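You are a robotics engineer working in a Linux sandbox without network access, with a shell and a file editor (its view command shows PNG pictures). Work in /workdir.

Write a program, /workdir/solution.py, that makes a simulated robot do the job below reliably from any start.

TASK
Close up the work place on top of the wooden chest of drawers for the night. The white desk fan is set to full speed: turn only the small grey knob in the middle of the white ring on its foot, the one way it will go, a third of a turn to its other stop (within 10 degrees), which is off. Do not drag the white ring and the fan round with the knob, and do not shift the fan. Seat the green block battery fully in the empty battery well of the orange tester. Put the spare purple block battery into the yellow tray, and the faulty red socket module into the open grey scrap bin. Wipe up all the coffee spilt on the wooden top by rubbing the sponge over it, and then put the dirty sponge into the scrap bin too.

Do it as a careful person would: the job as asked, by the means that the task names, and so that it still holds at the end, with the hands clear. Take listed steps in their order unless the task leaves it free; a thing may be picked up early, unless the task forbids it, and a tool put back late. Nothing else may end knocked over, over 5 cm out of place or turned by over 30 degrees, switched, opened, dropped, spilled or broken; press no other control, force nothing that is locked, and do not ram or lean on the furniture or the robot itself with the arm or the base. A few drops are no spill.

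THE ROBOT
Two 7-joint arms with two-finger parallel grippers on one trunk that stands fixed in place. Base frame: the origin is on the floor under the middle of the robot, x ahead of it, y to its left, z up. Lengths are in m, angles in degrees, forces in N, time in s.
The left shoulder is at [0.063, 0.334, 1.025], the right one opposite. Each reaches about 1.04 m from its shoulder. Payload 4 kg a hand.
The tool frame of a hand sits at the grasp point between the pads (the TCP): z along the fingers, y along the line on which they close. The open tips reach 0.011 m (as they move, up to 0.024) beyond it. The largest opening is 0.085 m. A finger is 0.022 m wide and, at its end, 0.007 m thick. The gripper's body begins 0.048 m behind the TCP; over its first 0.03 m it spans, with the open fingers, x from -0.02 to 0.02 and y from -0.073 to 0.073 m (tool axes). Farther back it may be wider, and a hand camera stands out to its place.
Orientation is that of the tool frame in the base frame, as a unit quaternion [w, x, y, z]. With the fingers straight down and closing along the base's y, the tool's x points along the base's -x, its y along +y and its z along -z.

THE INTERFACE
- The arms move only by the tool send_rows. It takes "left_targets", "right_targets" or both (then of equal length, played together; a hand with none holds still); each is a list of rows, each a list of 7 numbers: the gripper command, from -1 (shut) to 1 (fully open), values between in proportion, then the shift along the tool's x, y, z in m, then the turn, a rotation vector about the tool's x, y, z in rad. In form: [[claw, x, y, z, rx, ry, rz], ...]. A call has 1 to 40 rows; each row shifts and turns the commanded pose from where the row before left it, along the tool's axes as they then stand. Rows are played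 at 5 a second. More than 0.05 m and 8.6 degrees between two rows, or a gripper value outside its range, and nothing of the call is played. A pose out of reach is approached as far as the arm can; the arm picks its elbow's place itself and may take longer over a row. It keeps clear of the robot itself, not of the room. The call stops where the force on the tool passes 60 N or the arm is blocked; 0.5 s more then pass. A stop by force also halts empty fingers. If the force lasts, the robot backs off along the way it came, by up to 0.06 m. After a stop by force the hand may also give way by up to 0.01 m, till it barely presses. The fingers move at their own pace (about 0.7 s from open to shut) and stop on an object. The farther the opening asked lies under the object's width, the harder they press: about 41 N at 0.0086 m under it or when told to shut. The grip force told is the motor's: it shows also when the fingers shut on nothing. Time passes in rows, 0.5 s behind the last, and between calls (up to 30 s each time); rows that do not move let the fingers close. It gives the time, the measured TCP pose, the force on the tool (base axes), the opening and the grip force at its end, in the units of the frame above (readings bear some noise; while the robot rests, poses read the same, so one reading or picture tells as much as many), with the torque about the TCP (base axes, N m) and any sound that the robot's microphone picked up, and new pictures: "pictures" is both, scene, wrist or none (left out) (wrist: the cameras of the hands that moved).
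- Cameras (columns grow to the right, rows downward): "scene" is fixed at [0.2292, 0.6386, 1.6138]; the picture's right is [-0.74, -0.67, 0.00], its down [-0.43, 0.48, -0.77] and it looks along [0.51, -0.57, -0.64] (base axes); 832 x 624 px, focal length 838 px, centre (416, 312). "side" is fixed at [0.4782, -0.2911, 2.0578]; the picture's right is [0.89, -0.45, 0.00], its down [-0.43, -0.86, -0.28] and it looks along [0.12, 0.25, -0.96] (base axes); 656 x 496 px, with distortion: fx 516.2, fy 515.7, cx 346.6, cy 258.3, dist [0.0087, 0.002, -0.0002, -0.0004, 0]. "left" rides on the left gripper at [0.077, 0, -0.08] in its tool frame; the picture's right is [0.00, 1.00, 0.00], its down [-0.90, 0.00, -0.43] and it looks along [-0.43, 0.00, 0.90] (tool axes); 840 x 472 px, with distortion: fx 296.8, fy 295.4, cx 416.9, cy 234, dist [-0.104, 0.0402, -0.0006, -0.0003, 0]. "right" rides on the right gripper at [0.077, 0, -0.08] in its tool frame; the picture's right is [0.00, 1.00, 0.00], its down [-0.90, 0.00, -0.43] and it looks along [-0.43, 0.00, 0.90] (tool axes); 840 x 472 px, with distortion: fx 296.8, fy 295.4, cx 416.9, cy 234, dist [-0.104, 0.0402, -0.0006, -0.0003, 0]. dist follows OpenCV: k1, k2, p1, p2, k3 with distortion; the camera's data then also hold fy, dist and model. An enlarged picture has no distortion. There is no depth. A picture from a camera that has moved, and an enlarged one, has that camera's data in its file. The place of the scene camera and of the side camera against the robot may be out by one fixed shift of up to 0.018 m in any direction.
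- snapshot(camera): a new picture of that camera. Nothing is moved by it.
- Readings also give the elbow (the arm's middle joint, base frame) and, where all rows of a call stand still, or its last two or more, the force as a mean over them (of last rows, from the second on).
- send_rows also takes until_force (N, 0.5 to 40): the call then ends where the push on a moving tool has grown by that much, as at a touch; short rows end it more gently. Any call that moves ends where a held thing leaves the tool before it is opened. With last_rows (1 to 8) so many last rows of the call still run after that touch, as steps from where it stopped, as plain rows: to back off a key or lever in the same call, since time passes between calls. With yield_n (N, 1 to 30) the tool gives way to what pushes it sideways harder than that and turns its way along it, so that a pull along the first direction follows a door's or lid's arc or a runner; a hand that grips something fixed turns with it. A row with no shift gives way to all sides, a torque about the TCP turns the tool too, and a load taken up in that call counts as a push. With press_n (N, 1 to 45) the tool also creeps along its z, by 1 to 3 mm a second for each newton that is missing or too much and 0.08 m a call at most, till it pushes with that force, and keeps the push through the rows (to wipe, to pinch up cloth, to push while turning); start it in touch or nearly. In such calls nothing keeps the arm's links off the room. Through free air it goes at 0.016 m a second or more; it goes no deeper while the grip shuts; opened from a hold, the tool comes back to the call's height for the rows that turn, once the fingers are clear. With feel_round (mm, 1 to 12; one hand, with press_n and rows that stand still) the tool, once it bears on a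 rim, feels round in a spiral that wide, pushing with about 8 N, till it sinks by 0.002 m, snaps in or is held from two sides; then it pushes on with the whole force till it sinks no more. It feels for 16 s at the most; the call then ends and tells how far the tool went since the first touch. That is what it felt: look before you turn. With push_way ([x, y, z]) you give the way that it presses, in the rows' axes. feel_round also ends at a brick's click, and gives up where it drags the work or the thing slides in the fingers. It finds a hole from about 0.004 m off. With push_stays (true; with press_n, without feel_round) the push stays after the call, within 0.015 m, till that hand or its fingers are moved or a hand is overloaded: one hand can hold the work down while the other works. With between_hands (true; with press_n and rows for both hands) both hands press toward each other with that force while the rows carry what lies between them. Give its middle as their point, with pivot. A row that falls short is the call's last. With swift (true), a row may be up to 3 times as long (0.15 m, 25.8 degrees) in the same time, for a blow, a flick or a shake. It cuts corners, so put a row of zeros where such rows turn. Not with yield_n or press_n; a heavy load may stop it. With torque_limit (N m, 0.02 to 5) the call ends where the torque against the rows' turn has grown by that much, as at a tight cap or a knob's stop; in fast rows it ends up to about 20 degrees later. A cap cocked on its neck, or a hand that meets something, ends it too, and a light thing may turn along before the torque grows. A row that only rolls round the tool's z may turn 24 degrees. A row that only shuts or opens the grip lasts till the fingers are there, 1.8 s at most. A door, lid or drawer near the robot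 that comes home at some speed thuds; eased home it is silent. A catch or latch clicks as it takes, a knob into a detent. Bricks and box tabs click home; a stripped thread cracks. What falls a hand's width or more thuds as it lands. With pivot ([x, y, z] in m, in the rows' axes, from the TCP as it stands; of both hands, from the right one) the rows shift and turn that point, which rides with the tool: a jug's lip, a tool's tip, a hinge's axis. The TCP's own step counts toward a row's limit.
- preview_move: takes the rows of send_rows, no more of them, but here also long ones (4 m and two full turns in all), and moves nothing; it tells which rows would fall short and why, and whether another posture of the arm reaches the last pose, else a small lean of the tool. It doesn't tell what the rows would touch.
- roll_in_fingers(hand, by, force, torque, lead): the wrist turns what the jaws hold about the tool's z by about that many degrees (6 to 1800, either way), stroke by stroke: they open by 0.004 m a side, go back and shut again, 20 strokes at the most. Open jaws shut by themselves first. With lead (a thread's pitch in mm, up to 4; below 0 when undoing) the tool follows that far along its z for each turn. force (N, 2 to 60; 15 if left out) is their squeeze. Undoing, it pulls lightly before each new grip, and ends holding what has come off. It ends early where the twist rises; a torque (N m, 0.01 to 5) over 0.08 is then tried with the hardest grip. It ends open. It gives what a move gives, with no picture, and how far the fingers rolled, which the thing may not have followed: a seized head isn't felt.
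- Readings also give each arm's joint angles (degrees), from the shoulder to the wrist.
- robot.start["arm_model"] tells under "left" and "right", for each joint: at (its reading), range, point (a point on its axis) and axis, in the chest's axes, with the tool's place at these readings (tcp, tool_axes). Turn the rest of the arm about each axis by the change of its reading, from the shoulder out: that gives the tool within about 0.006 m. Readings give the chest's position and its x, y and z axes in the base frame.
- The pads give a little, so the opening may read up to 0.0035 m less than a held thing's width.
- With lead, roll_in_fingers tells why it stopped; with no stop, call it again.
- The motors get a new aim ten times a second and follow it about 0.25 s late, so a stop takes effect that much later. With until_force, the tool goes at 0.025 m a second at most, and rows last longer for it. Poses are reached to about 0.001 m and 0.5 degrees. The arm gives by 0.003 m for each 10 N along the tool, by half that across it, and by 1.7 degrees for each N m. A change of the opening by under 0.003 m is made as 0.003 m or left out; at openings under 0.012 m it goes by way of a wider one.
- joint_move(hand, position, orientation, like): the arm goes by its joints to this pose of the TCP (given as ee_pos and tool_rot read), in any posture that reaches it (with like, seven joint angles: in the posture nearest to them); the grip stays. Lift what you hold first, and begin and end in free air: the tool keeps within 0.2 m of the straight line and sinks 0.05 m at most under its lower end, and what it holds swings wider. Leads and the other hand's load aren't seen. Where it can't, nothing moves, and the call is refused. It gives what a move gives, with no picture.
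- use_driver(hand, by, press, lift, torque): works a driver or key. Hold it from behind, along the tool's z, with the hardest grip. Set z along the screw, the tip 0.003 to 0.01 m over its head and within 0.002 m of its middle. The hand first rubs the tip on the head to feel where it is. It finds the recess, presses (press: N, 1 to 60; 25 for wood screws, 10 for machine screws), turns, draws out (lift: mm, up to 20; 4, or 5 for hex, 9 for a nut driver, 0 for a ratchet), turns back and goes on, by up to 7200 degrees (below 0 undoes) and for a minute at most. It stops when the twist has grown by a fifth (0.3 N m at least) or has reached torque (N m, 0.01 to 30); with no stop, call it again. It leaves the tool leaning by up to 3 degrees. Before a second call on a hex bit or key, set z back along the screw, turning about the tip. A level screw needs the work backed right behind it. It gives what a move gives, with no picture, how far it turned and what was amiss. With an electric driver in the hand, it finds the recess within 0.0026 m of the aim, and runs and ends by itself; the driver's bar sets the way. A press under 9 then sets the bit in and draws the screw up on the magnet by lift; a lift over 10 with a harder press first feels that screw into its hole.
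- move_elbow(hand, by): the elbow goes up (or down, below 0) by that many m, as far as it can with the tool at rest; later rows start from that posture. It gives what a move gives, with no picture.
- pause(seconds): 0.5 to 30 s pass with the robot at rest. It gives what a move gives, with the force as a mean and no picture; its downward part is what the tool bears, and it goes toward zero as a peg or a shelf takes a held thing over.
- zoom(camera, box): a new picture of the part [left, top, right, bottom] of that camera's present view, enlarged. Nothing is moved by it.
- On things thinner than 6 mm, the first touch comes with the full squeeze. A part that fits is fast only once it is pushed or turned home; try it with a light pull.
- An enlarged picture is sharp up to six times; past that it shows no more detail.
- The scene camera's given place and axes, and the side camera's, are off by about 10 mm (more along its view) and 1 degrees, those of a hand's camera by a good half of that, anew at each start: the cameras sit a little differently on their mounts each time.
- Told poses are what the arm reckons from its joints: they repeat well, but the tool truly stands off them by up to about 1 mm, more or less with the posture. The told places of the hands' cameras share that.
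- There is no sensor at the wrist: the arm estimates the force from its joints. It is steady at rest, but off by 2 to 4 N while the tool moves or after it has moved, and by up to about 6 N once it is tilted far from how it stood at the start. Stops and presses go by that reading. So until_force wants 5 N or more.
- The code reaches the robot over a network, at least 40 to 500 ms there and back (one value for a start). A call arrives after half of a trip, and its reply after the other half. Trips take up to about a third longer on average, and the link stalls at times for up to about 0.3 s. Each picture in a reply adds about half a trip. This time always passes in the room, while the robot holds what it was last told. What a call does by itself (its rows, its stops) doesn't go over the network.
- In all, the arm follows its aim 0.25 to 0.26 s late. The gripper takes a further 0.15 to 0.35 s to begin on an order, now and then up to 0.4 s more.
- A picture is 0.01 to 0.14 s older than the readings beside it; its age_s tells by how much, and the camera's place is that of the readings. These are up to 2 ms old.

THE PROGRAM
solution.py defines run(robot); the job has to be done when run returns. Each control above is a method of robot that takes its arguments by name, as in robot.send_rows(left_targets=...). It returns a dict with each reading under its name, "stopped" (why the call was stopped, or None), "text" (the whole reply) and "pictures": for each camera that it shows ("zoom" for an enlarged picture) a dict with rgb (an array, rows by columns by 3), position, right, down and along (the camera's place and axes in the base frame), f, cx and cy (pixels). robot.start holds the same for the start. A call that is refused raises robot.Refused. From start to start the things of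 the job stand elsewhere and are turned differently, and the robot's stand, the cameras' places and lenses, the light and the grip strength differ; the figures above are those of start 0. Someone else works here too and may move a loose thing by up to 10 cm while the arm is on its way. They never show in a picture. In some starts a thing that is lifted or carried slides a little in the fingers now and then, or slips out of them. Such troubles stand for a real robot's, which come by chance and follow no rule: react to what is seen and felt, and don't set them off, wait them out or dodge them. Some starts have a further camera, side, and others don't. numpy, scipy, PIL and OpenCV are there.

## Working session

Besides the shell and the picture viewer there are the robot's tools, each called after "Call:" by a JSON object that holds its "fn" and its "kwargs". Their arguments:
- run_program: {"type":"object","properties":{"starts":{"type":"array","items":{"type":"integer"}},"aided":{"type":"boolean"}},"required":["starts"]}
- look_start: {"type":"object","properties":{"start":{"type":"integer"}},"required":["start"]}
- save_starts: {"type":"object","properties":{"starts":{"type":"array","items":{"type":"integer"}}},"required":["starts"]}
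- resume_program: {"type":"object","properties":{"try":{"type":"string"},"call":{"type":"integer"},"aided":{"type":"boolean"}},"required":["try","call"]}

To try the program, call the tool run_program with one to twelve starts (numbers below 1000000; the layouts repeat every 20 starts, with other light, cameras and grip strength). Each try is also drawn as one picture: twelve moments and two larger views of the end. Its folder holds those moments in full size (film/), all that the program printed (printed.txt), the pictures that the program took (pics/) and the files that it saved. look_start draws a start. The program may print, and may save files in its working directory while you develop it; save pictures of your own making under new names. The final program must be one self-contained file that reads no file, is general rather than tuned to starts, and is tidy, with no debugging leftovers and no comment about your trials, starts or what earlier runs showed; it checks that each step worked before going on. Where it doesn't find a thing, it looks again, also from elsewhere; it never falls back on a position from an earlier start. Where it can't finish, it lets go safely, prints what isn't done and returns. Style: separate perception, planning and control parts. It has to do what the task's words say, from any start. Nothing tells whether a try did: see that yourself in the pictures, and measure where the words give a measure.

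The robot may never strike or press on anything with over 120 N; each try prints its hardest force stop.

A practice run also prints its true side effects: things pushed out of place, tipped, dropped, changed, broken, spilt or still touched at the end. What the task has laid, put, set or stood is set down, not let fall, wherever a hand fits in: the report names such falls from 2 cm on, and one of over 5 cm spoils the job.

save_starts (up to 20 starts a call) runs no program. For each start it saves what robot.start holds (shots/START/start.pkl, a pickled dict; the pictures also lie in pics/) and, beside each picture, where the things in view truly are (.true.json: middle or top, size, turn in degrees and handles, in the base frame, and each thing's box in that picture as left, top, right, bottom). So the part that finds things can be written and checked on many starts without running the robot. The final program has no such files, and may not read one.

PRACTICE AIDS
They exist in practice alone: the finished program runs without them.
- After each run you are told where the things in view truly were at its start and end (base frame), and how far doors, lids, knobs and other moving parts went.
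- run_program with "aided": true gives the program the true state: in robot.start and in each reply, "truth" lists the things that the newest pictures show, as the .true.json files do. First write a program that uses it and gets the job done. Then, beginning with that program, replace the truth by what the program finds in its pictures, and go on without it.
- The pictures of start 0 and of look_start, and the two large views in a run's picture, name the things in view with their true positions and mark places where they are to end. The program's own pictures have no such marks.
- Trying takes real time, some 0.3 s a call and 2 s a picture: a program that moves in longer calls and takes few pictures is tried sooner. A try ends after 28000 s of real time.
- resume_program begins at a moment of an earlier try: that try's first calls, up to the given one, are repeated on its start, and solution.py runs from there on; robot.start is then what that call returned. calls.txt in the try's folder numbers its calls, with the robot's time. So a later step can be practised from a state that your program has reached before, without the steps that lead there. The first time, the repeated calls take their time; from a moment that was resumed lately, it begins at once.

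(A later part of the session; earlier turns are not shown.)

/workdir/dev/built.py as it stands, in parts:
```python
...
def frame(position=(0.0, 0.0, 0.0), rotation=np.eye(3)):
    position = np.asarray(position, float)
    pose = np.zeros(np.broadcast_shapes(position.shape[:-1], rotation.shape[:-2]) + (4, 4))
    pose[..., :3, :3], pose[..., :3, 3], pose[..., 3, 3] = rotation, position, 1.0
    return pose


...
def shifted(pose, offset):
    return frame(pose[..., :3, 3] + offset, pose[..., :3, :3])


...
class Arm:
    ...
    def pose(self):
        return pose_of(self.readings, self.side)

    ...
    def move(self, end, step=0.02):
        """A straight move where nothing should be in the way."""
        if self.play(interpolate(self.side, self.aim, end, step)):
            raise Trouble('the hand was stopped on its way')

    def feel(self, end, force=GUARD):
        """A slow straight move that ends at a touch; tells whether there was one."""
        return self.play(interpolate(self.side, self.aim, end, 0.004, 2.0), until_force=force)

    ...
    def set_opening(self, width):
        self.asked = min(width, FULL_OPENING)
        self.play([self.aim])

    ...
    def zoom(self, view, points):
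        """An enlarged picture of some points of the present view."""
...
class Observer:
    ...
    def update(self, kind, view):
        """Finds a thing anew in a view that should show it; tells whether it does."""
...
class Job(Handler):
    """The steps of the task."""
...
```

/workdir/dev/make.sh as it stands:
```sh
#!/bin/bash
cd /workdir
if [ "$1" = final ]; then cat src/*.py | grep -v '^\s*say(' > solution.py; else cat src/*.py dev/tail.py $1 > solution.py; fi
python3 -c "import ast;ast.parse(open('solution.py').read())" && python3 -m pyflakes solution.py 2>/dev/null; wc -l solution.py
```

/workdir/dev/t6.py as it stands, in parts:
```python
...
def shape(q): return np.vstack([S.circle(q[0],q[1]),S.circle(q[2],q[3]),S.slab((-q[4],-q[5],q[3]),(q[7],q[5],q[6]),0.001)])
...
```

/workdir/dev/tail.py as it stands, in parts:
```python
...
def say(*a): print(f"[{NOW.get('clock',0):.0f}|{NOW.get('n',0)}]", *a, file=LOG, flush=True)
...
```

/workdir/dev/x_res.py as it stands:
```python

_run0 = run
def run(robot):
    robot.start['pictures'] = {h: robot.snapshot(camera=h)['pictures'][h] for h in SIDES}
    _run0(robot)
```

```bash
cd /workdir && sed -n '232,240p' runs/029_start220/calls.txt | cut -c1-160; cat > dev/x_k.py <<'E'

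def tru(robot, arm, tag):
    robot.snapshot(camera=arm.side); t = TRUTH['sponge'][0]; c = np.array(t['centre'])
    say('TRU', tag, c, 'in tool', ((c - arm.pose[:3, 3]) @ arm.pose[:3, :3] * 1000).round(1), t.get('top_z'), arm.opening, arm.readings['left_grip_force'])
def _run(robot):
    job = Job(robot); arm = job.arms['left']; arm.asked = 0.0522
    entry = arm.pose; release = frame((0.8665, 0.1955, 0.8915), entry[:3, :3])
    tru(robot, arm, 'entry'); say(TRUTH['sponge'])
    if VARIANT == 'air':
        arm.set_opening(0.071); tru(robot, arm, 'opened')
        return
    arm.feel(release); tru(robot, arm, 'down')
    if VARIANT == 'two': arm.set_opening(0.062); tru(robot, arm, 'first')
    arm.set_opening(0.071); tru(robot, arm, 'opened')
    arm.move(entry, 0.015); tru(robot, arm, 'up')
VARIANT = 'one'
E
cat dev/x_k.py dev/x_res.py > dev/x_tmp.py; dev/make.sh dev/x_tmp.py
```

```text
232 316.4 s preview_move
233 324.0 s send_rows
234 324.1 s snapshot
235 324.5 s preview_move
236 326.5 s send_rows
237 334.5 s send_rows
238 334.6 s snapshot
239 335.9 s send_rows
240 336.0 s snapshot
2570 solution.py
```

Call:
{"fn": "resume_program", "kwargs": {"try": "029_start220", "call": 236, "aided": true}}

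```text
start 220: the program ran to its end; ended at 340 s after 9 calls; force stops 0; side effects: sponge is still touched; picture: runs/033_start220/film.png
truly, at the start (base frame, m): desk fan speed dial middle [0.697, -0.413, 0.887], turned to 120.0 degrees (shut 0.0, open 120.0); block battery middle [0.578, -0.325, 0.848], turned 152.0 degrees; battery well top [0.681, -0.115, 0.86], turned 180.0 degrees; block battery middle [0.761, -0.237, 0.848], turned 14.0 degrees; parts tray middle [0.84, -0.07, 0.848], turned -90.0 degrees; socket module middle [0.596, 0.055, 0.849], turned -31.0 degrees; scrap bin middle [0.868, 0.187, 0.902], turned -162.0 degrees; sponge middle [0.671, 0.314, 0.856]; tester switch middle [0.624, -0.074, 0.881], slid to 0.0 (shut 0.0, open 0.016)
truly, at the end (base frame, m): desk fan speed dial middle [0.697, -0.413, 0.887], turned to 0.0 degrees (shut 0.0, open 120.0); block battery middle [0.679, -0.115, 0.868], turned -179.0 degrees; battery well top [0.679, -0.116, 0.86], turned 180.0 degrees; block battery middle [0.855, -0.092, 0.85], turned 45.0 degrees; parts tray middle [0.84, -0.07, 0.848], turned -90.0 degrees; socket module middle [0.902, 0.182, 0.853], turned -32.0 degrees; scrap bin middle [0.868, 0.187, 0.902], turned -162.0 degrees; sponge middle [0.843, 0.204, 0.999]; desk fan vanes middle [0.724, -0.421, 1.105], turned to 461399.1 degrees (shut 0.0, open 180.0); desk fan middle [0.764, -0.432, 1.039], turned -105.0 degrees; box screw middle [0.834, -0.069, 0.844], turned -161.0 degrees; kitchen scale middle [0.67, 0.47, 0.849], turned -90.0 degrees; kitchen scale tare button middle [0.584, 0.415, 0.859], slid to -0.0 (shut 0.0, open 0.002); tester switch middle [0.623, -0.074, 0.881], slid to 0.0 (shut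 0.0, open 0.016); continuity tester middle [0.649, -0.09, 0.861], turned 180.0 degrees; top left drawer unit drawer middle [0.698, 0.294, 0.675], slid to 0.0 (shut 0.0, open 0.353)
truly, parts that move: desk fan speed dial turns from 0 (shut) to 120 (open) degrees: 120 at the start, -0 to 120 on the way, 0 at the end; tester switch slides from 0 (shut) to 16 (open) mm: 0 at the start, 0 to 0 on the way, 0 at the end; desk fan vanes turns from 0 (shut) to 180 (open) degrees: 107977 at the start, 107977 to 461399 on the way, 461399 at the end; kitchen scale tare button slides from 0 (shut) to 2 (open) mm: -0 at the start, -0 to -0 on the way, -0 at the end; top left drawer unit drawer slides from 0 (shut) to 353 (open) mm: 0 at the start, 0 to 0 on the way, 0 at the end; top right drawer unit drawer slides from 0 (shut) to 353 (open) mm: 0 at the start, 0 to 0 on the way, 0 at the end; silver terminal screw turns from 0 (shut) to 720 (open) degrees: 0 at the start, 0 to 0 on the way, -0 at the end
```

```bash
cd /workdir && cut -c1-600 $(ls -d runs/* | tail -1)/log.txt
```

```text
[0|1] TRU entry [0.842 0.201 1.018] in tool [-2.4 -0.4 16.1] 1.05 0.0533 4.2
[0|1] [{'name': 'sponge', 'centre': [0.842, 0.201, 1.018], 'corners': [[0.805, 0.16, 1.017], [0.894, 0.185, 1.025], [0.878, 0.243, 1.017], [0.79, 0.217, 1.01]], 'top_z': 1.05}]
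[335|2]    . send l 37 [0.8661 0.1945 0.8904] [  6  69 -25  23  28  68 145] [0.3, -0.5, 1.0] 0.0533 4.5 
[335|3] TRU down [0.874 0.195 0.876] in tool [-2.2  0.2 16.3] 0.909 0.0533 4.5
[336|4]    . send l 1 [0.866  0.1947 0.8897] [  6  69 -25  23  28  68 145] [0.1, -0.7, 0.8] 0.0715 0.0 
[336|5] TRU opened [0.873 0.197 0.875] in tool [-1.9  2.2 16.2] 0.904 0.0715 0.0
[339|6]    . send l 10 [0.8328 0.2    1.0309] [  8  62 -25  12  27  86 149] [0.1, -0.2, -0.7] 0.0713 0.0 
[339|7] TRU up [0.843 0.204 1.   ] in tool [ 0.4  5.1 32.4] 1.028 0.0713 0.0
[339|7] real 78 cpu 0
```

```bash
cd /workdir && cat > dev/x_k.py <<'E'

def tru(robot, arm, tag):
    robot.snapshot(camera=arm.side); t = TRUTH['sponge'][0]; c = np.array(t['centre'])
    say('TRU', tag, c, 'in tool', ((c - arm.pose[:3, 3]) @ arm.pose[:3, :3] * 1000).round(1), ((np.array(t['corners']) - arm.pose[:3, 3]) @ arm.pose[:3, :3] * 1000).round().tolist(), arm.opening, arm.readings['left_grip_force'])
def _run(robot):
    job = Job(robot); arm = job.arms['left']; arm.asked = 0.0522
    entry = arm.pose; release = frame((0.8665, 0.1955, 0.8915), entry[:3, :3])
    tru(robot, arm, 'entry'); robot.zoom(camera='left', box=[260, 150, 580, 400])
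    for w in (0.062, 0.071, 0.085):
        arm.set_opening(w); tru(robot, arm, 'opened'); robot.zoom(camera='left', box=[260, 150, 580, 400])
    for _ in range(3):
        arm.readings.update(robot.pause(seconds=3)); tru(robot, arm, 'later')
    robot.zoom(camera='left', box=[260, 150, 580, 400])
E
cat dev/x_k.py dev/x_res.py > dev/x_tmp.py; dev/make.sh dev/x_tmp.py
```

```text
2567 solution.py
```

Call:
{"fn": "resume_program", "kwargs": {"try": "029_start220", "call": 236, "aided": true}}

```text
start 220: the program ran to its end; ended at 343 s after 20 calls; force stops 0; side effects: sponge was dropped, not set down; sponge was let fall 12 cm into its place; picture: runs/034_start220/film.png
truly, at the start (base frame, m): desk fan speed dial middle [0.697, -0.413, 0.887], turned to 120.0 degrees (shut 0.0, open 120.0); block battery middle [0.578, -0.325, 0.848], turned 152.0 degrees; battery well top [0.681, -0.115, 0.86], turned 180.0 degrees; block battery middle [0.761, -0.237, 0.848], turned 14.0 degrees; parts tray middle [0.84, -0.07, 0.848], turned -90.0 degrees; socket module middle [0.596, 0.055, 0.849], turned -31.0 degrees; scrap bin middle [0.868, 0.187, 0.902], turned -162.0 degrees; sponge middle [0.671, 0.314, 0.856]; tester switch middle [0.624, -0.074, 0.881], slid to 0.0 (shut 0.0, open 0.016)
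truly, at the end (base frame, m): desk fan speed dial middle [0.697, -0.413, 0.887], turned to 0.0 degrees (shut 0.0, open 120.0); block battery middle [0.679, -0.115, 0.868], turned -179.0 degrees; battery well top [0.679, -0.116, 0.86], turned 180.0 degrees; block battery middle [0.855, -0.092, 0.85], turned 45.0 degrees; parts tray middle [0.84, -0.07, 0.848], turned -90.0 degrees; socket module middle [0.901, 0.182, 0.853], turned -32.0 degrees; scrap bin middle [0.868, 0.187, 0.902], turned -162.0 degrees; sponge middle [0.852, 0.15, 0.876]; brass terminal screw middle [0.912, 0.169, 0.862], turned to 0.0 degrees (shut 0.0, open 720.0); desk fan vanes middle [0.724, -0.421, 1.105], turned to 461399.1 degrees (shut 0.0, open 180.0); desk fan middle [0.764, -0.432, 1.039], turned -105.0 degrees; box screw middle [0.834, -0.069, 0.844], turned -161.0 degrees; kitchen scale middle [0.67, 0.47, 0.849], turned -90.0 degrees; kitchen scale tare button middle [0.584, 0.415, 0.859], slid to -0.0 (shut 0.0, open 0.002); tester switch middle [0.623, -0.074, 0.881], slid to 0.0 (shut 0.0, open 0.016); continuity tester middle [0.649, -0.09, 0.861], turned 180.0 degrees
truly, parts that move: desk fan speed dial turns from 0 (shut) to 120 (open) degrees: 120 at the start, 0 to 120 on the way, 0 at the end; tester switch slides from 0 (shut) to 16 (open) mm: 0 at the start, 0 to 0 on the way, 0 at the end; silver terminal screw turns from 0 (shut) to 720 (open) degrees: 0 at the start, 0 to 0 on the way, 0 at the end; desk fan vanes turns from 0 (shut) to 180 (open) degrees: 461399 at the start, 461399 to 461399 on the way, 461399 at the end; kitchen scale tare button slides from 0 (shut) to 2 (open) mm: -0 at the start, -0 to -0 on the way, -0 at the end; brass terminal screw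 turns from 0 (shut) to 720 (open) degrees: 0 at the start, 0 to 0 on the way, 0 at the end
```

```bash
cd /workdir && d=$(ls -d runs/* | tail -1); grep TRU $d/log.txt | cut -c1-300; ls $d/pics | grep zoom | tail -8
```

```text
[0|1] TRU entry [0.842 0.201 1.018] in tool [-2.4 -0.4 16.1] [[44.0, -29.0, 4.0], [-46.0, -32.0, 29.0], [-47.0, 29.0, 29.0], [41.0, 31.0, 4.0]] 0.0533 4.2
[328|4] TRU opened [0.84  0.201 1.021] in tool [-1.5 -0.3 12.8] [[44.0, -29.0, -0.0], [-46.0, -32.0, 26.0], [-47.0, 29.0, 27.0], [42.0, 31.0, 0.0]] 0.0629 0.8
[330|7] TRU opened [0.852 0.15  0.876] in tool [ 54.6 -31.8 153.1] [[79.0, -75.0, 171.0], [37.0, -81.0, 146.0], [31.0, 11.0, 135.0], [72.0, 17.0, 159.0]] 0.0708 0.1
[331|10] TRU opened [0.852 0.15  0.876] in tool [ 54.5 -31.8 153. ] [[79.0, -75.0, 171.0], [37.0, -81.0, 146.0], [30.0, 11.0, 135.0], [72.0, 17.0, 159.0]] 0.0847 0.1
[335|13] TRU later [0.852 0.15  0.876] in tool [ 54.5 -31.8 153. ] [[79.0, -75.0, 171.0], [37.0, -81.0, 146.0], [30.0, 11.0, 135.0], [72.0, 17.0, 159.0]] 0.0847 0.0
[339|15] TRU later [0.852 0.15  0.876] in tool [ 54.5 -31.8 153. ] [[79.0, -75.0, 171.0], [37.0, -81.0, 146.0], [30.0, 11.0, 135.0], [72.0, 17.0, 159.0]] 0.0847 0.0
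[343|17] TRU later [0.852 0.15  0.876] in tool [ 54.5 -31.8 153. ] [[79.0, -75.0, 171.0], [37.0, -81.0, 146.0], [30.0, 11.0, 135.0], [72.0, 17.0, 159.0]] 0.0847 0.0
277_zoom.json
277_zoom.png
280_zoom.json
280_zoom.png
283_zoom.json
283_zoom.png
291_zoom.json
291_zoom.png
```

```bash
cd /workdir && cat > dev/x_k.py <<'E'

def tru(robot, arm, tag):
    robot.snapshot(camera=arm.side); t = TRUTH['sponge'][0]; c = np.array(t['centre'])
    say('TRU', tag, round(arm.pose[2, 3], 3), c, t['top_z'], 'in tool', ((c - arm.pose[:3, 3]) @ arm.pose[:3, :3] * 1000).round(1), ((np.array(t['corners']) - arm.pose[:3, 3]) @ arm.pose[:3, :3] * 1000).round().astype(int).tolist(), arm.opening, arm.readings['left_grip_force'])
def _run(robot):
    job = Job(robot); arm = job.arms['left']; arm.asked = 0.0522
    entry = arm.pose; release = frame((0.8665, 0.1955, 0.8915), entry[:3, :3])
    tru(robot, arm, 'entry'); way = entry[:3, 3] - release[:3, 3]; way /= way[2]
    arm.feel(release); tru(robot, arm, 'down')
    arm.set_opening(0.071); tru(robot, arm, 'opened')
    arm.readings.update(robot.pause(seconds=3)); tru(robot, arm, 'later')
    for h in (0.004, 0.008, 0.012, 0.016, 0.02, 0.025, 0.03, 0.04):
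        arm.move(shifted(release, h * way), 0.015); tru(robot, arm, f'up {h}')
    arm.move(entry, 0.015); tru(robot, arm, 'up'); robot.zoom(camera='left', box=[400, 200, 540, 300]); robot.snapshot(camera='scene')
    for w in (0.06, 0.045, 0.03, 0.015, 0.0):
        arm.set_opening(w); tru(robot, arm, f'closed {w}')
E
cat dev/x_k.py dev/x_res.py > dev/x_tmp.py; dev/make.sh dev/x_tmp.py
```

```text
2570 solution.py
```

Call:
{"fn": "resume_program", "kwargs": {"try": "029_start220", "call": 236, "aided": true}}

```text
start 220: the program ran to its end; ended at 360 s after 39 calls; force stops 0; side effects: sponge was dropped, not set down; sponge was let fall 13 cm into its place; picture: runs/035_start220/film.png
truly, at the start (base frame, m): desk fan speed dial middle [0.697, -0.413, 0.887], turned to 120.0 degrees (shut 0.0, open 120.0); block battery middle [0.578, -0.325, 0.848], turned 152.0 degrees; battery well top [0.681, -0.115, 0.86], turned 180.0 degrees; block battery middle [0.761, -0.237, 0.848], turned 14.0 degrees; parts tray middle [0.84, -0.07, 0.848], turned -90.0 degrees; socket module middle [0.596, 0.055, 0.849], turned -31.0 degrees; scrap bin middle [0.868, 0.187, 0.902], turned -162.0 degrees; sponge middle [0.671, 0.314, 0.856]; tester switch middle [0.624, -0.074, 0.881], slid to 0.0 (shut 0.0, open 0.016)
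truly, at the end (base frame, m): desk fan speed dial middle [0.697, -0.413, 0.887], turned to 0.0 degrees (shut 0.0, open 120.0); block battery middle [0.679, -0.115, 0.868], turned -179.0 degrees; battery well top [0.679, -0.116, 0.86], turned 180.0 degrees; block battery middle [0.855, -0.092, 0.85], turned 45.0 degrees; parts tray middle [0.84, -0.07, 0.848], turned -90.0 degrees; socket module middle [0.902, 0.182, 0.853], turned -32.0 degrees; scrap bin middle [0.868, 0.187, 0.902], turned -162.0 degrees; sponge middle [0.837, 0.241, 0.86]; silver terminal screw middle [0.885, 0.186, 0.862], turned to 0.0 degrees (shut 0.0, open 720.0); brass terminal screw middle [0.913, 0.169, 0.862], turned to 0.0 degrees (shut 0.0, open 720.0); desk fan vanes middle [0.724, -0.421, 1.105], turned to 461399.1 degrees (shut 0.0, open 180.0); desk fan middle [0.764, -0.432, 1.039], turned -105.0 degrees; box screw middle [0.834, -0.069, 0.844], turned -161.0 degrees; kitchen scale middle [0.67, 0.47, 0.849], turned -90.0 degrees; kitchen scale tare button middle [0.584, 0.415, 0.859], slid to -0.0 (shut 0.0, open 0.002); tester switch middle [0.623, -0.074, 0.881], slid to 0.0 (shut 0.0, open 0.016)
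truly, parts that move: desk fan speed dial turns from 0 (shut) to 120 (open) degrees: 120 at the start, 0 to 120 on the way, 0 at the end; tester switch slides from 0 (shut) to 16 (open) mm: 0 at the start, 0 to 0 on the way, 0 at the end; silver terminal screw turns from 0 (shut) to 720 (open) degrees: 0 at the start, 0 to 0 on the way, 0 at the end; desk fan vanes turns from 0 (shut) to 180 (open) degrees: 461399 at the start, 461399 to 461399 on the way, 461399 at the end; kitchen scale tare button slides from 0 (shut) to 2 (open) mm: -0 at the start, -0 to -0 on the way, -0 at the end; top left drawer unit drawer slides from 0 (shut) to 353 (open) mm: 0 at the start, 0 to 0 on the way, 0 at the end; brass terminal screw turns from 0 (shut) to 720 (open) degrees: 0 at the start, 0 to 0 on the way, 0 at the end
```

```bash
cd /workdir && d=$(ls -d runs/* | tail -1); grep TRU $d/log.txt | cut -c1-300; ls $d/pics | grep -E 'zoom|scene' | tail -4
```

```text
[0|1] TRU entry 1.032 [0.842 0.201 1.018] 1.05 in tool [-2.4 -0.4 16.1] [[44, -29, 4], [-46, -32, 29], [-47, 29, 29], [41, 31, 4]] 0.0533 4.2
[335|3] TRU down 0.889 [0.874 0.195 0.876] 0.909 in tool [-2.7 -0.  15.4] [[43, -29, 3], [-46, -32, 29], [-48, 30, 29], [41, 31, 2]] 0.0535 4.6
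[337|5] TRU opened 0.89 [0.873 0.197 0.875] 0.905 in tool [-1.9  2.  16.1] [[43, -29, 21], [-45, -29, 32], [-48, 33, 12], [42, 33, 2]] 0.0715 0.1
[340|7] TRU later 0.89 [0.873 0.197 0.875] 0.905 in tool [-1.9  2.  16.2] [[43, -29, 21], [-45, -29, 32], [-48, 33, 12], [42, 33, 2]] 0.0715 0.0
[341|9] TRU up 0.004 0.894 [0.872 0.197 0.875] 0.906 in tool [-0.7  3.1 19.7] [[42, -26, 2], [-45, -28, 34], [-44, 32, 38], [43, 33, 6]] 0.0715 0.1
[342|11] TRU up 0.008 0.898 [0.873 0.196 0.875] 0.906 in tool [-0.5  1.8 24.6] [[44, -26, 6], [-44, -29, 38], [-44, 31, 43], [43, 34, 10]] 0.0715 0.2
[343|13] TRU up 0.012 0.902 [0.872 0.198 0.876] 0.906 in tool [ 0.9  3.4 27.5] [[46, -25, 12], [-42, -27, 45], [-43, 32, 44], [44, 34, 11]] 0.0715 0.1
[344|15] TRU up 0.016 0.906 [0.872 0.198 0.877] 0.905 in tool [ 0.5  4.3 30.1] [[45, -25, 17], [-42, -25, 49], [-44, 34, 43], [44, 34, 11]] 0.0715 0.0
[345|17] TRU up 0.02 0.91 [0.871 0.199 0.879] 0.907 in tool [ 1.2  4.7 32.4] [[47, -26, 20], [-41, -24, 53], [-44, 35, 43], [44, 33, 11]] 0.0715 0.1
[346|19] TRU up 0.025 0.914 [0.869 0.2   0.884] 0.912 in tool [ 1.8  5.1 31.3] [[47, -25, 20], [-41, -25, 53], [-43, 34, 44], [44, 34, 10]] 0.0713 0.1
[347|21] TRU up 0.03 0.92 [0.868 0.2   0.889] 0.917 in tool [ 1.3  5.4 32.3] [[46, -25, 21], [-42, -23, 54], [-44, 36, 43], [43, 34, 11]] 0.0715 0.1
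[348|23] TRU up 0.04 0.929 [0.866 0.2   0.899] 0.926 in tool [ 0.7  4.8 31.5] [[46, -26, 20], [-41, -24, 53], [-44, 36, 44], [44, 34, 11]] 0.0713 0.2
[350|25] TRU up 1.03 [0.843 0.204 0.999] 1.027 in tool [ 1.3  5.2 32.1] [[46, -25, 21], [-42, -23, 53], [-44, 36, 43], [44, 34, 11]] 0.0713 0.1
[352|29] TRU closed 0.06 1.03 [0.846 0.199 0.998] 1.026 in tool [ 0.6  0.  34.7] [[45, -31, 24], [-41, -28, 56], [-44, 30, 46], [43, 29, 13]] 0.0605 0.0
[354|31] TRU closed 0.045 1.03 [0.849 0.191 0.997] 1.024 in tool [ 0.8 -8.6 36.6] [[46, -38, 25], [-41, -37, 57], [-44, 22, 49], [44, 21, 16]] 0.0451 0.1
[356|33] TRU closed 0.03 1.03 [0.853 0.183 0.995] 1.023 in tool [  0.7 -16.8  40. ] [[46, -46, 30], [-41, -45, 61], [-44, 14, 51], [44, 13, 20]] 0.0276 0.1
[358|35] TRU closed 0.015 1.031 [0.851 0.181 0.995] 1.023 in tool [  3.1 -18.2  40.3] [[50, -42, 26], [-35, -53, 61], [-44, 8, 53], [41, 16, 20]] 0.0151 3.2
[360|37] TRU closed 0.0 1.031 [0.837 0.241 0.86 ] 0.876 in tool [ 42.9  61.3 159. ] [[71, 16, 154], [-12, 51, 167], [9, 105, 151], [96, 72, 152]] 0.0 19.0
299_zoom.json
299_zoom.png
300_scene.json
300_scene.png
```

```bash
cd /workdir && python3 -c "
import cv2,numpy as np
a=cv2.imread('runs/035_start220/pics/299_zoom.png'); b=cv2.imread('runs/035_start220/pics/300_scene.png')
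a=cv2.resize(a,(int(a.shape[1]*624/a.shape[0]),624)); cv2.imwrite('view/m.png',np.hstack([a,b]))"
```

```text
(no output)
```

View /workdir/view/m.png

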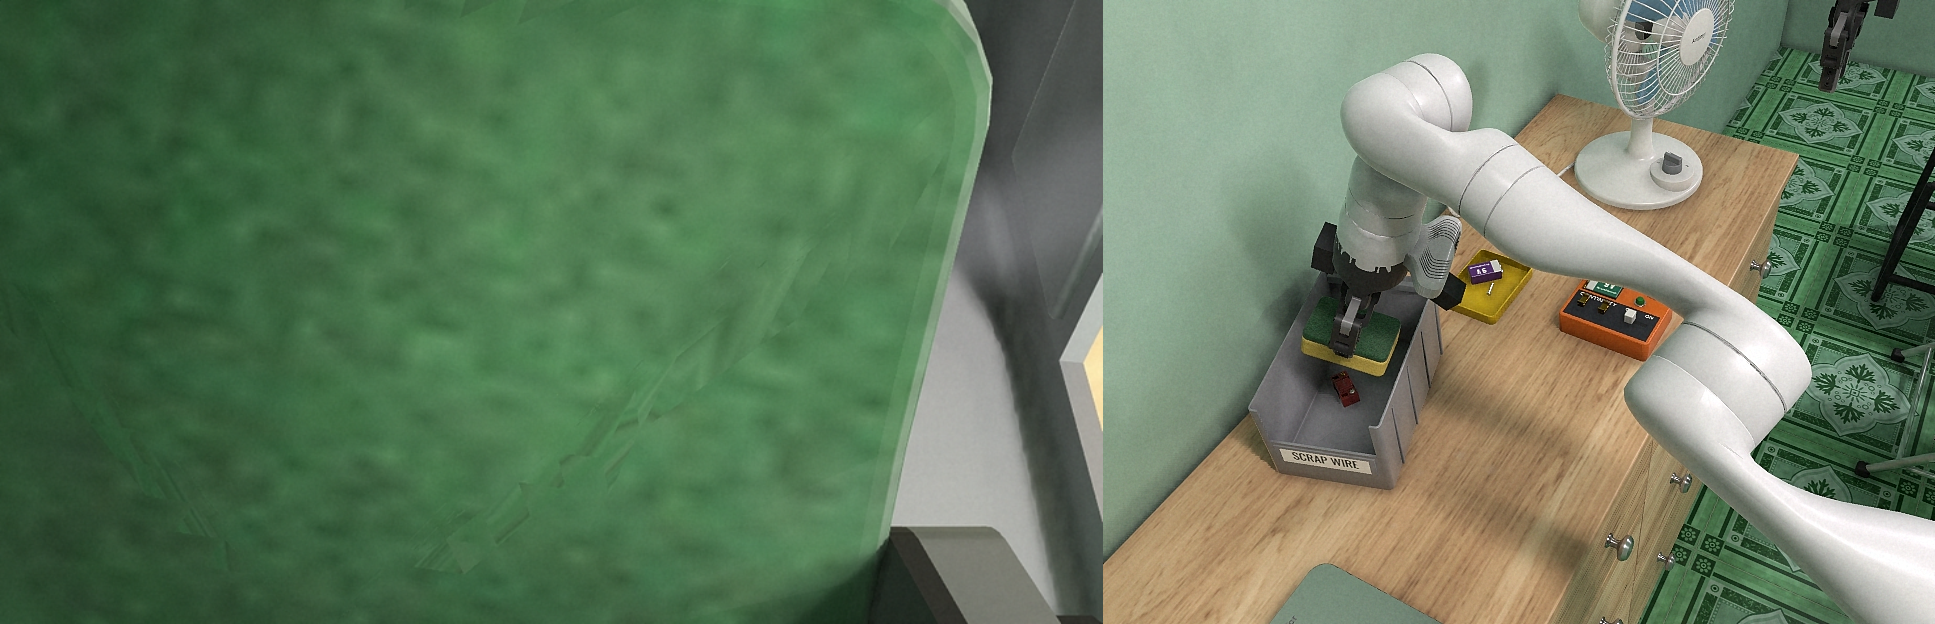

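```bash
cd /workdir && cat > dev/x_k.py <<'E'

def tru(robot, arm, tag):
    robot.snapshot(camera=arm.side); t = TRUTH['sponge'][0]; c = np.array(t['centre'])
    say('TRU', tag, round(arm.pose[2, 3], 3), c, t['top_z'], 'in tool', ((c - arm.pose[:3, 3]) @ arm.pose[:3, :3] * 1000).round(1), ((np.array(t['corners']) - arm.pose[:3, 3]) @ arm.pose[:3, :3] * 1000).round().astype(int).tolist(), arm.opening, arm.readings['left_grip_force'], arm.readings['left_wrist_force'])
def _run(robot):
    job = Job(robot); arm = job.arms['left']; arm.asked = 0.0522
    entry = arm.pose; release = frame((0.8665, 0.1955, 0.8915), entry[:3, :3])
    tru(robot, arm, 'entry'); way = entry[:3, 3] - release[:3, 3]; way /= way[2]
    arm.feel(release); tru(robot, arm, 'down')
    for w in (0.071, 0.078, 0.085):
        arm.set_opening(w); tru(robot, arm, 'opened')
    for h in (0.01, 0.02, 0.03, 0.04):
        arm.move(shifted(release, h * way), 0.015); tru(robot, arm, f'up {h}')
    arm.move(entry, 0.015); tru(robot, arm, 'up')
E
cat dev/x_k.py dev/x_res.py > dev/x_tmp.py; dev/make.sh dev/x_tmp.py
```

```text
2568 solution.py
```

Call:
{"fn": "resume_program", "kwargs": {"try": "029_start220", "call": 236, "aided": true}}

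```text
start 220: the program ran to its end; ended at 346 s after 21 calls; force stops 0; side effects: none; picture: runs/036_start220/film.png
truly, at the start (base frame, m): desk fan speed dial middle [0.697, -0.413, 0.887], turned to 120.0 degrees (shut 0.0, open 120.0); block battery middle [0.578, -0.325, 0.848], turned 152.0 degrees; battery well top [0.681, -0.115, 0.86], turned 180.0 degrees; block battery middle [0.761, -0.237, 0.848], turned 14.0 degrees; parts tray middle [0.84, -0.07, 0.848], turned -90.0 degrees; socket module middle [0.596, 0.055, 0.849], turned -31.0 degrees; scrap bin middle [0.868, 0.187, 0.902], turned -162.0 degrees; sponge middle [0.671, 0.314, 0.856]; tester switch middle [0.624, -0.074, 0.881], slid to 0.0 (shut 0.0, open 0.016)
truly, at the end (base frame, m): desk fan speed dial middle [0.697, -0.413, 0.887], turned to 0.0 degrees (shut 0.0, open 120.0); block battery middle [0.679, -0.115, 0.868], turned -179.0 degrees; battery well top [0.679, -0.116, 0.86], turned 180.0 degrees; block battery middle [0.855, -0.092, 0.85], turned 45.0 degrees; parts tray middle [0.84, -0.07, 0.848], turned -90.0 degrees; socket module middle [0.901, 0.182, 0.853], turned -32.0 degrees; scrap bin middle [0.868, 0.187, 0.902], turned -162.0 degrees; sponge middle [0.872, 0.198, 0.875]; desk fan vanes middle [0.724, -0.421, 1.105], turned to 461399.1 degrees (shut 0.0, open 180.0); desk fan middle [0.764, -0.432, 1.039], turned -105.0 degrees; box screw middle [0.834, -0.069, 0.844], turned -161.0 degrees; kitchen scale middle [0.67, 0.47, 0.849], turned -90.0 degrees; kitchen scale tare button middle [0.584, 0.415, 0.859], slid to -0.0 (shut 0.0, open 0.002); tester switch middle [0.623, -0.074, 0.881], slid to 0.0 (shut 0.0, open 0.016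); continuity tester middle [0.649, -0.09, 0.861], turned 180.0 degrees; top left drawer unit drawer middle [0.698, 0.294, 0.675], slid to 0.0 (shut 0.0, open 0.353)
truly, parts that move: desk fan speed dial turns from 0 (shut) to 120 (open) degrees: 120 at the start, 0 to 120 on the way, 0 at the end; tester switch slides from 0 (shut) to 16 (open) mm: 0 at the start, 0 to 0 on the way, 0 at the end; silver terminal screw turns from 0 (shut) to 720 (open) degrees: 0 at the start, 0 to 0 on the way, 0 at the end; desk fan vanes turns from 0 (shut) to 180 (open) degrees: 461399 at the start, 461399 to 461399 on the way, 461399 at the end; kitchen scale tare button slides from 0 (shut) to 2 (open) mm: -0 at the start, -0 to -0 on the way, -0 at the end; top left drawer unit drawer slides from 0 (shut) to 353 (open) mm: 0 at the start, 0 to 0 on the way, 0 at the end
```

```bash
cd /workdir && d=$(ls -d runs/* | tail -1); grep TRU $d/log.txt | cut -c1-300
```

```text
[0|1] TRU entry 1.032 [0.842 0.201 1.018] 1.05 in tool [-2.4 -0.4 16.1] [[44, -29, 4], [-46, -32, 29], [-47, 29, 29], [41, 31, 4]] 0.0533 4.2 [-0.1, -0.1, 0.1]
[335|3] TRU down 0.89 [0.874 0.195 0.876] 0.909 in tool [-2.5 -0.  16.1] [[43, -29, 3], [-45, -32, 29], [-47, 29, 30], [41, 30, 3]] 0.0535 4.2 [0.1, -0.7, 1.1]
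[336|5] TRU opened 0.89 [0.873 0.197 0.875] 0.905 in tool [-2.2  2.1 16.4] [[44, -29, 21], [-45, -29, 31], [-47, 34, 12], [42, 33, 2]] 0.0715 0.1 [0.1, -0.5, 0.5]
[338|7] TRU opened 0.89 [0.872 0.198 0.875] 0.905 in tool [-1.6  3.3 16.1] [[44, -29, 19], [-45, -28, 31], [-47, 36, 15], [42, 34, 3]] 0.0785 0.0 [0.2, -0.5, 0.6]
[339|9] TRU opened 0.89 [0.872 0.198 0.875] 0.905 in tool [-1.6  3.3 16.1] [[44, -29, 19], [-45, -28, 31], [-47, 36, 15], [42, 34, 3]] 0.0852 0.1 [0.1, -0.5, 0.6]
[340|11] TRU up 0.01 0.899 [0.872 0.198 0.875] 0.905 in tool [-0.4  3.5 25.8] [[45, -29, 29], [-44, -27, 41], [-46, 36, 25], [43, 35, 13]] 0.0852 0.0 [-0.4, -0.9, -1.1]
[341|13] TRU up 0.02 0.91 [0.872 0.198 0.875] 0.905 in tool [ 1.4  3.8 36.4] [[47, -28, 39], [-42, -27, 52], [-44, 36, 36], [45, 35, 23]] 0.0852 0.1 [-0.5, 0.1, -1.1]
[342|15] TRU up 0.03 0.92 [0.872 0.198 0.875] 0.905 in tool [ 3.1  4.2 46.4] [[49, -28, 49], [-40, -27, 62], [-43, 36, 46], [46, 35, 33]] 0.0852 0.0 [0.0, -0.8, 1.0]
[343|17] TRU up 0.04 0.929 [0.872 0.198 0.875] 0.905 in tool [ 4.4  4.9 55.5] [[50, -27, 58], [-39, -26, 71], [-41, 37, 55], [48, 36, 42]] 0.0852 0.0 [0.8, -0.3, -1.0]
[346|19] TRU up 1.03 [0.872 0.198 0.875] 0.905 in tool [ 19.8   8.5 158.4] [[65, -24, 161], [-24, -22, 174], [-26, 41, 158], [63, 40, 145]] 0.0852 0.1 [0.3, -0.2, -0.1]
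```

```bash
cd /workdir/dev && cat t25.py; cat t8.py; grep -n "class View" -A95 ../src/b1_views.py | grep -E "def |\"\"\"" ; grep -n "BIN = " -B3 -A6 ../src/b2_things.py; grep -n "BIN_FLOOR" ../src/*.py
```

```text
from t8 import *
def run(s,kinds=(S.MODULE,S.SPONGE)):
    sc=scene_of(s); o=[]
    for k in (S.GREEN,S.PURPLE): del sc.poses[k]
    for kind in kinds:
        t0=time.time(); goal=S.IntoBin(kind); t=S.plan_transfer(goal,sc.poses[kind],sc); x=''
        if t and t.goal is not goal:
            sc.poses[kind]=t.release.pose@t.grasp.held; x='*'+t.grasp.side[0]+' '; t=S.plan_transfer(goal,sc.poses[kind],sc,None,False)
        b=sc.poses[S.BIN]
        if t:
            P=t.release.pose@t.grasp.held; x+=desc(t)+f" tilt{np.degrees(np.arccos(abs(P[2,2]))):.0f} span{S.length(S.wrist_offset(t.grasp.side,t.release.pose))*1000:.0f} wind{S.winding(t.grasp.side,t.release.pose):.0f} tcp{((t.release.pose-b)[:3,3]*1000).round()}"
        o.append(x+f' {time.time()-t0:.0f}s'); del sc.poses[kind]
    print(s,b[:2,3].round(3),round(S.heading(b[:,0])),' | '.join(o),flush=True)
if __name__=='__main__':
    for s in map(int,sys.argv[1:]): run(s)
from data import *
import json
def scene_of(s):
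    T={}
    for f in sorted(glob.glob(f'/workdir/shots/{s}/pics/*.true.json')):
        for t in json.load(open(f))['things']: T[(t['name'],tuple(t.get('centre',t.get('top'))))]=t
    g=lambda n:[t for t in T.values() if t['name'].endswith(n)]
    K=np.array(g('dial')[0]['centre']); o=np.array([K[0]-.697,K[1]+.413,0]); sc=S.Scene(S.Table(.84,np.array([.54,-.6])+o[:2],np.array([.995,.6])+o[:2]),S.upright(K[0],K[1],.84,-15))
    P=lambda t:S.upright(*t['centre'],t['yaw'])
    st=pickle.load(open(f'/workdir/shots/{s}/start.pkl','rb'))
    b=g('block battery'); c=np.array(g('sponge')[0]['corners']); e=max(c[1]-c[0],c[2]-c[1],key=S.length)
    sc.poses={S.TESTER:S.upright(*(o+[.65,-.09,.8575]),180),S.TRAY:P(g('tray')[0]),S.BIN:S.shifted(P(g('bin')[0]),.0005*S.Z),S.MODULE:S.shifted(P(g('module')[0]),.0005*S.Z),S.GREEN:S.shifted(P(b[0]),.0005*S.Z),S.PURPLE:S.shifted(P(b[1]),.0005*S.Z),S.SPONGE:S.upright(*g('sponge')[0]['centre'],S.heading(e))}
    sc.clutter=[(S.upright(*(o+[.67,.47,.851])),(.234,.174,.022))]; sc.tray_contents=[(S.upright(*(o+[.834,-.069,.845]),20),(.028,.01,.006))]
    gr=S.level_grid(.84,.002).reshape(-1,3); sc.coffee=gr[S.length(gr-(o+[.68,.13,.84]))<.048]
    return sc
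def desc(t):
    if t is None: return 'NONE'
    h=t.grasp.held; lean=np.degrees(np.arccos(-t.release.pose[2,2])); up=np.abs(h[2,:3])
    return f"{t.grasp.side[0]} w{t.grasp.width*1000:.0f} p{np.degrees(np.arccos(min(1,up[2]))):.0f} L{lean:.0f} c{t.cost*1000:.0f} f{t.release.fall*1000:.0f}"
if __name__=='__main__':
  for s in map(int,sys.argv[1:]):
    sc=scene_of(s); o=[]
    for goal in (S.IntoWell(S.GREEN),S.IntoTray(S.PURPLE),S.IntoBin(S.MODULE),S.ForWiping(S.SPONGE),S.IntoBin(S.SPONGE)):
        t0=time.time(); t=S.plan_transfer(goal,sc.poses[goal.kind],sc); x=''
        if t and t.goal is not goal:
            sc.poses[goal.kind]=t.release.pose@t.grasp.held; x='*'+t.grasp.side[0]+' '; t=S.plan_transfer(goal,sc.poses[goal.kind],sc,None,False)
        o.append(x+desc(t)+f' {time.time()-t0:.0f}s')
        if not isinstance(goal,S.ForWiping): del sc.poses[goal.kind]
    print(s,' | '.join(o),flush=True)
32-    """A picture of a hand camera, with its geometry and its colours balanced on the wood."""
34-    def __init__(self, picture, position, mount, hidden, gains=None):
35-        """hidden lists convex bodies, in the tool frame, that stand in the camera's way."""
47-    def camera(self):
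51-    def eye(self):
54-    def flat(self, points):
55-        """Points on the camera's unit image plane."""
59-    def pixels(self, points):
69-    def unbend(self, pixels):
70-        """Pixels on the camera's unit image plane."""
74-    def onto(self, pixels, height):
75-        """Where the rays through pixels meet a level plane."""
78-    def sample(self, image, points):
84-    def shows(self, points):
87-    def region(self, points, margin=0.0):
88-        """The pixels that the hull of some points covers, widened by a margin."""
99-    def without(self, hulls, margin=0.003):
100-        """The same view with some convex bodies blanked out."""
107-    def past(self, hidden):
108-        """A test of which points of the tool frame the camera shows well past some bodies."""
112-    def _unhidden(self, hidden):
113-        """255 where neither the picture's border nor the hand is in the way."""
122-    def _balance(self):
73-            slab((-0.06, -0.045, -0.008), (0.06, 0.045, 0.008), 0.008), 0.004)
74-TESTER = Kind('tester', (0.13, 0.096, 0.035), with_panel,
75-              slab((-0.065, -0.048, -0.0175), (0.065, 0.048, 0.0175), 0.005), 0.004)
76:BIN = Kind('scrap bin', (0.15, 0.235, 0.125), is_grey,
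77-           np.vstack([slab((-0.075, -0.1175, 0.06), (0.075, 0.1175, 0.0625), 0.002),
78-                      slab((-0.069, -0.111, -0.06), (0.069, 0.111, 0.0), 0.004)]), 0.008)
79-LOOSE = (SPONGE, MODULE, PURPLE, GREEN)
80-TRAY_FLOOR, BIN_FLOOR, WELL_FLOOR = 0.003, 0.003, 0.02
81-WELL = frame((-0.031, 0.025, 0.011))
82-WELL_RIM = rectangle((-0.0567, 0.0103), (-0.0053, 0.0397), 0.0175)
../src/b2_things.py:80:TRAY_FLOOR, BIN_FLOOR, WELL_FLOOR = 0.003, 0.003, 0.02
../src/b2_things.py:316:    floors = {TRAY: [TRAY_FLOOR], BIN: [BIN_FLOOR], TESTER: [WELL_FLOOR, TESTER.size[2]]}
../src/c_planning.py:513:        floor, rim = container[2, 3] - BIN.size[2] / 2 + BIN_FLOOR, container[2, 3] + BIN.size[2] / 2
```

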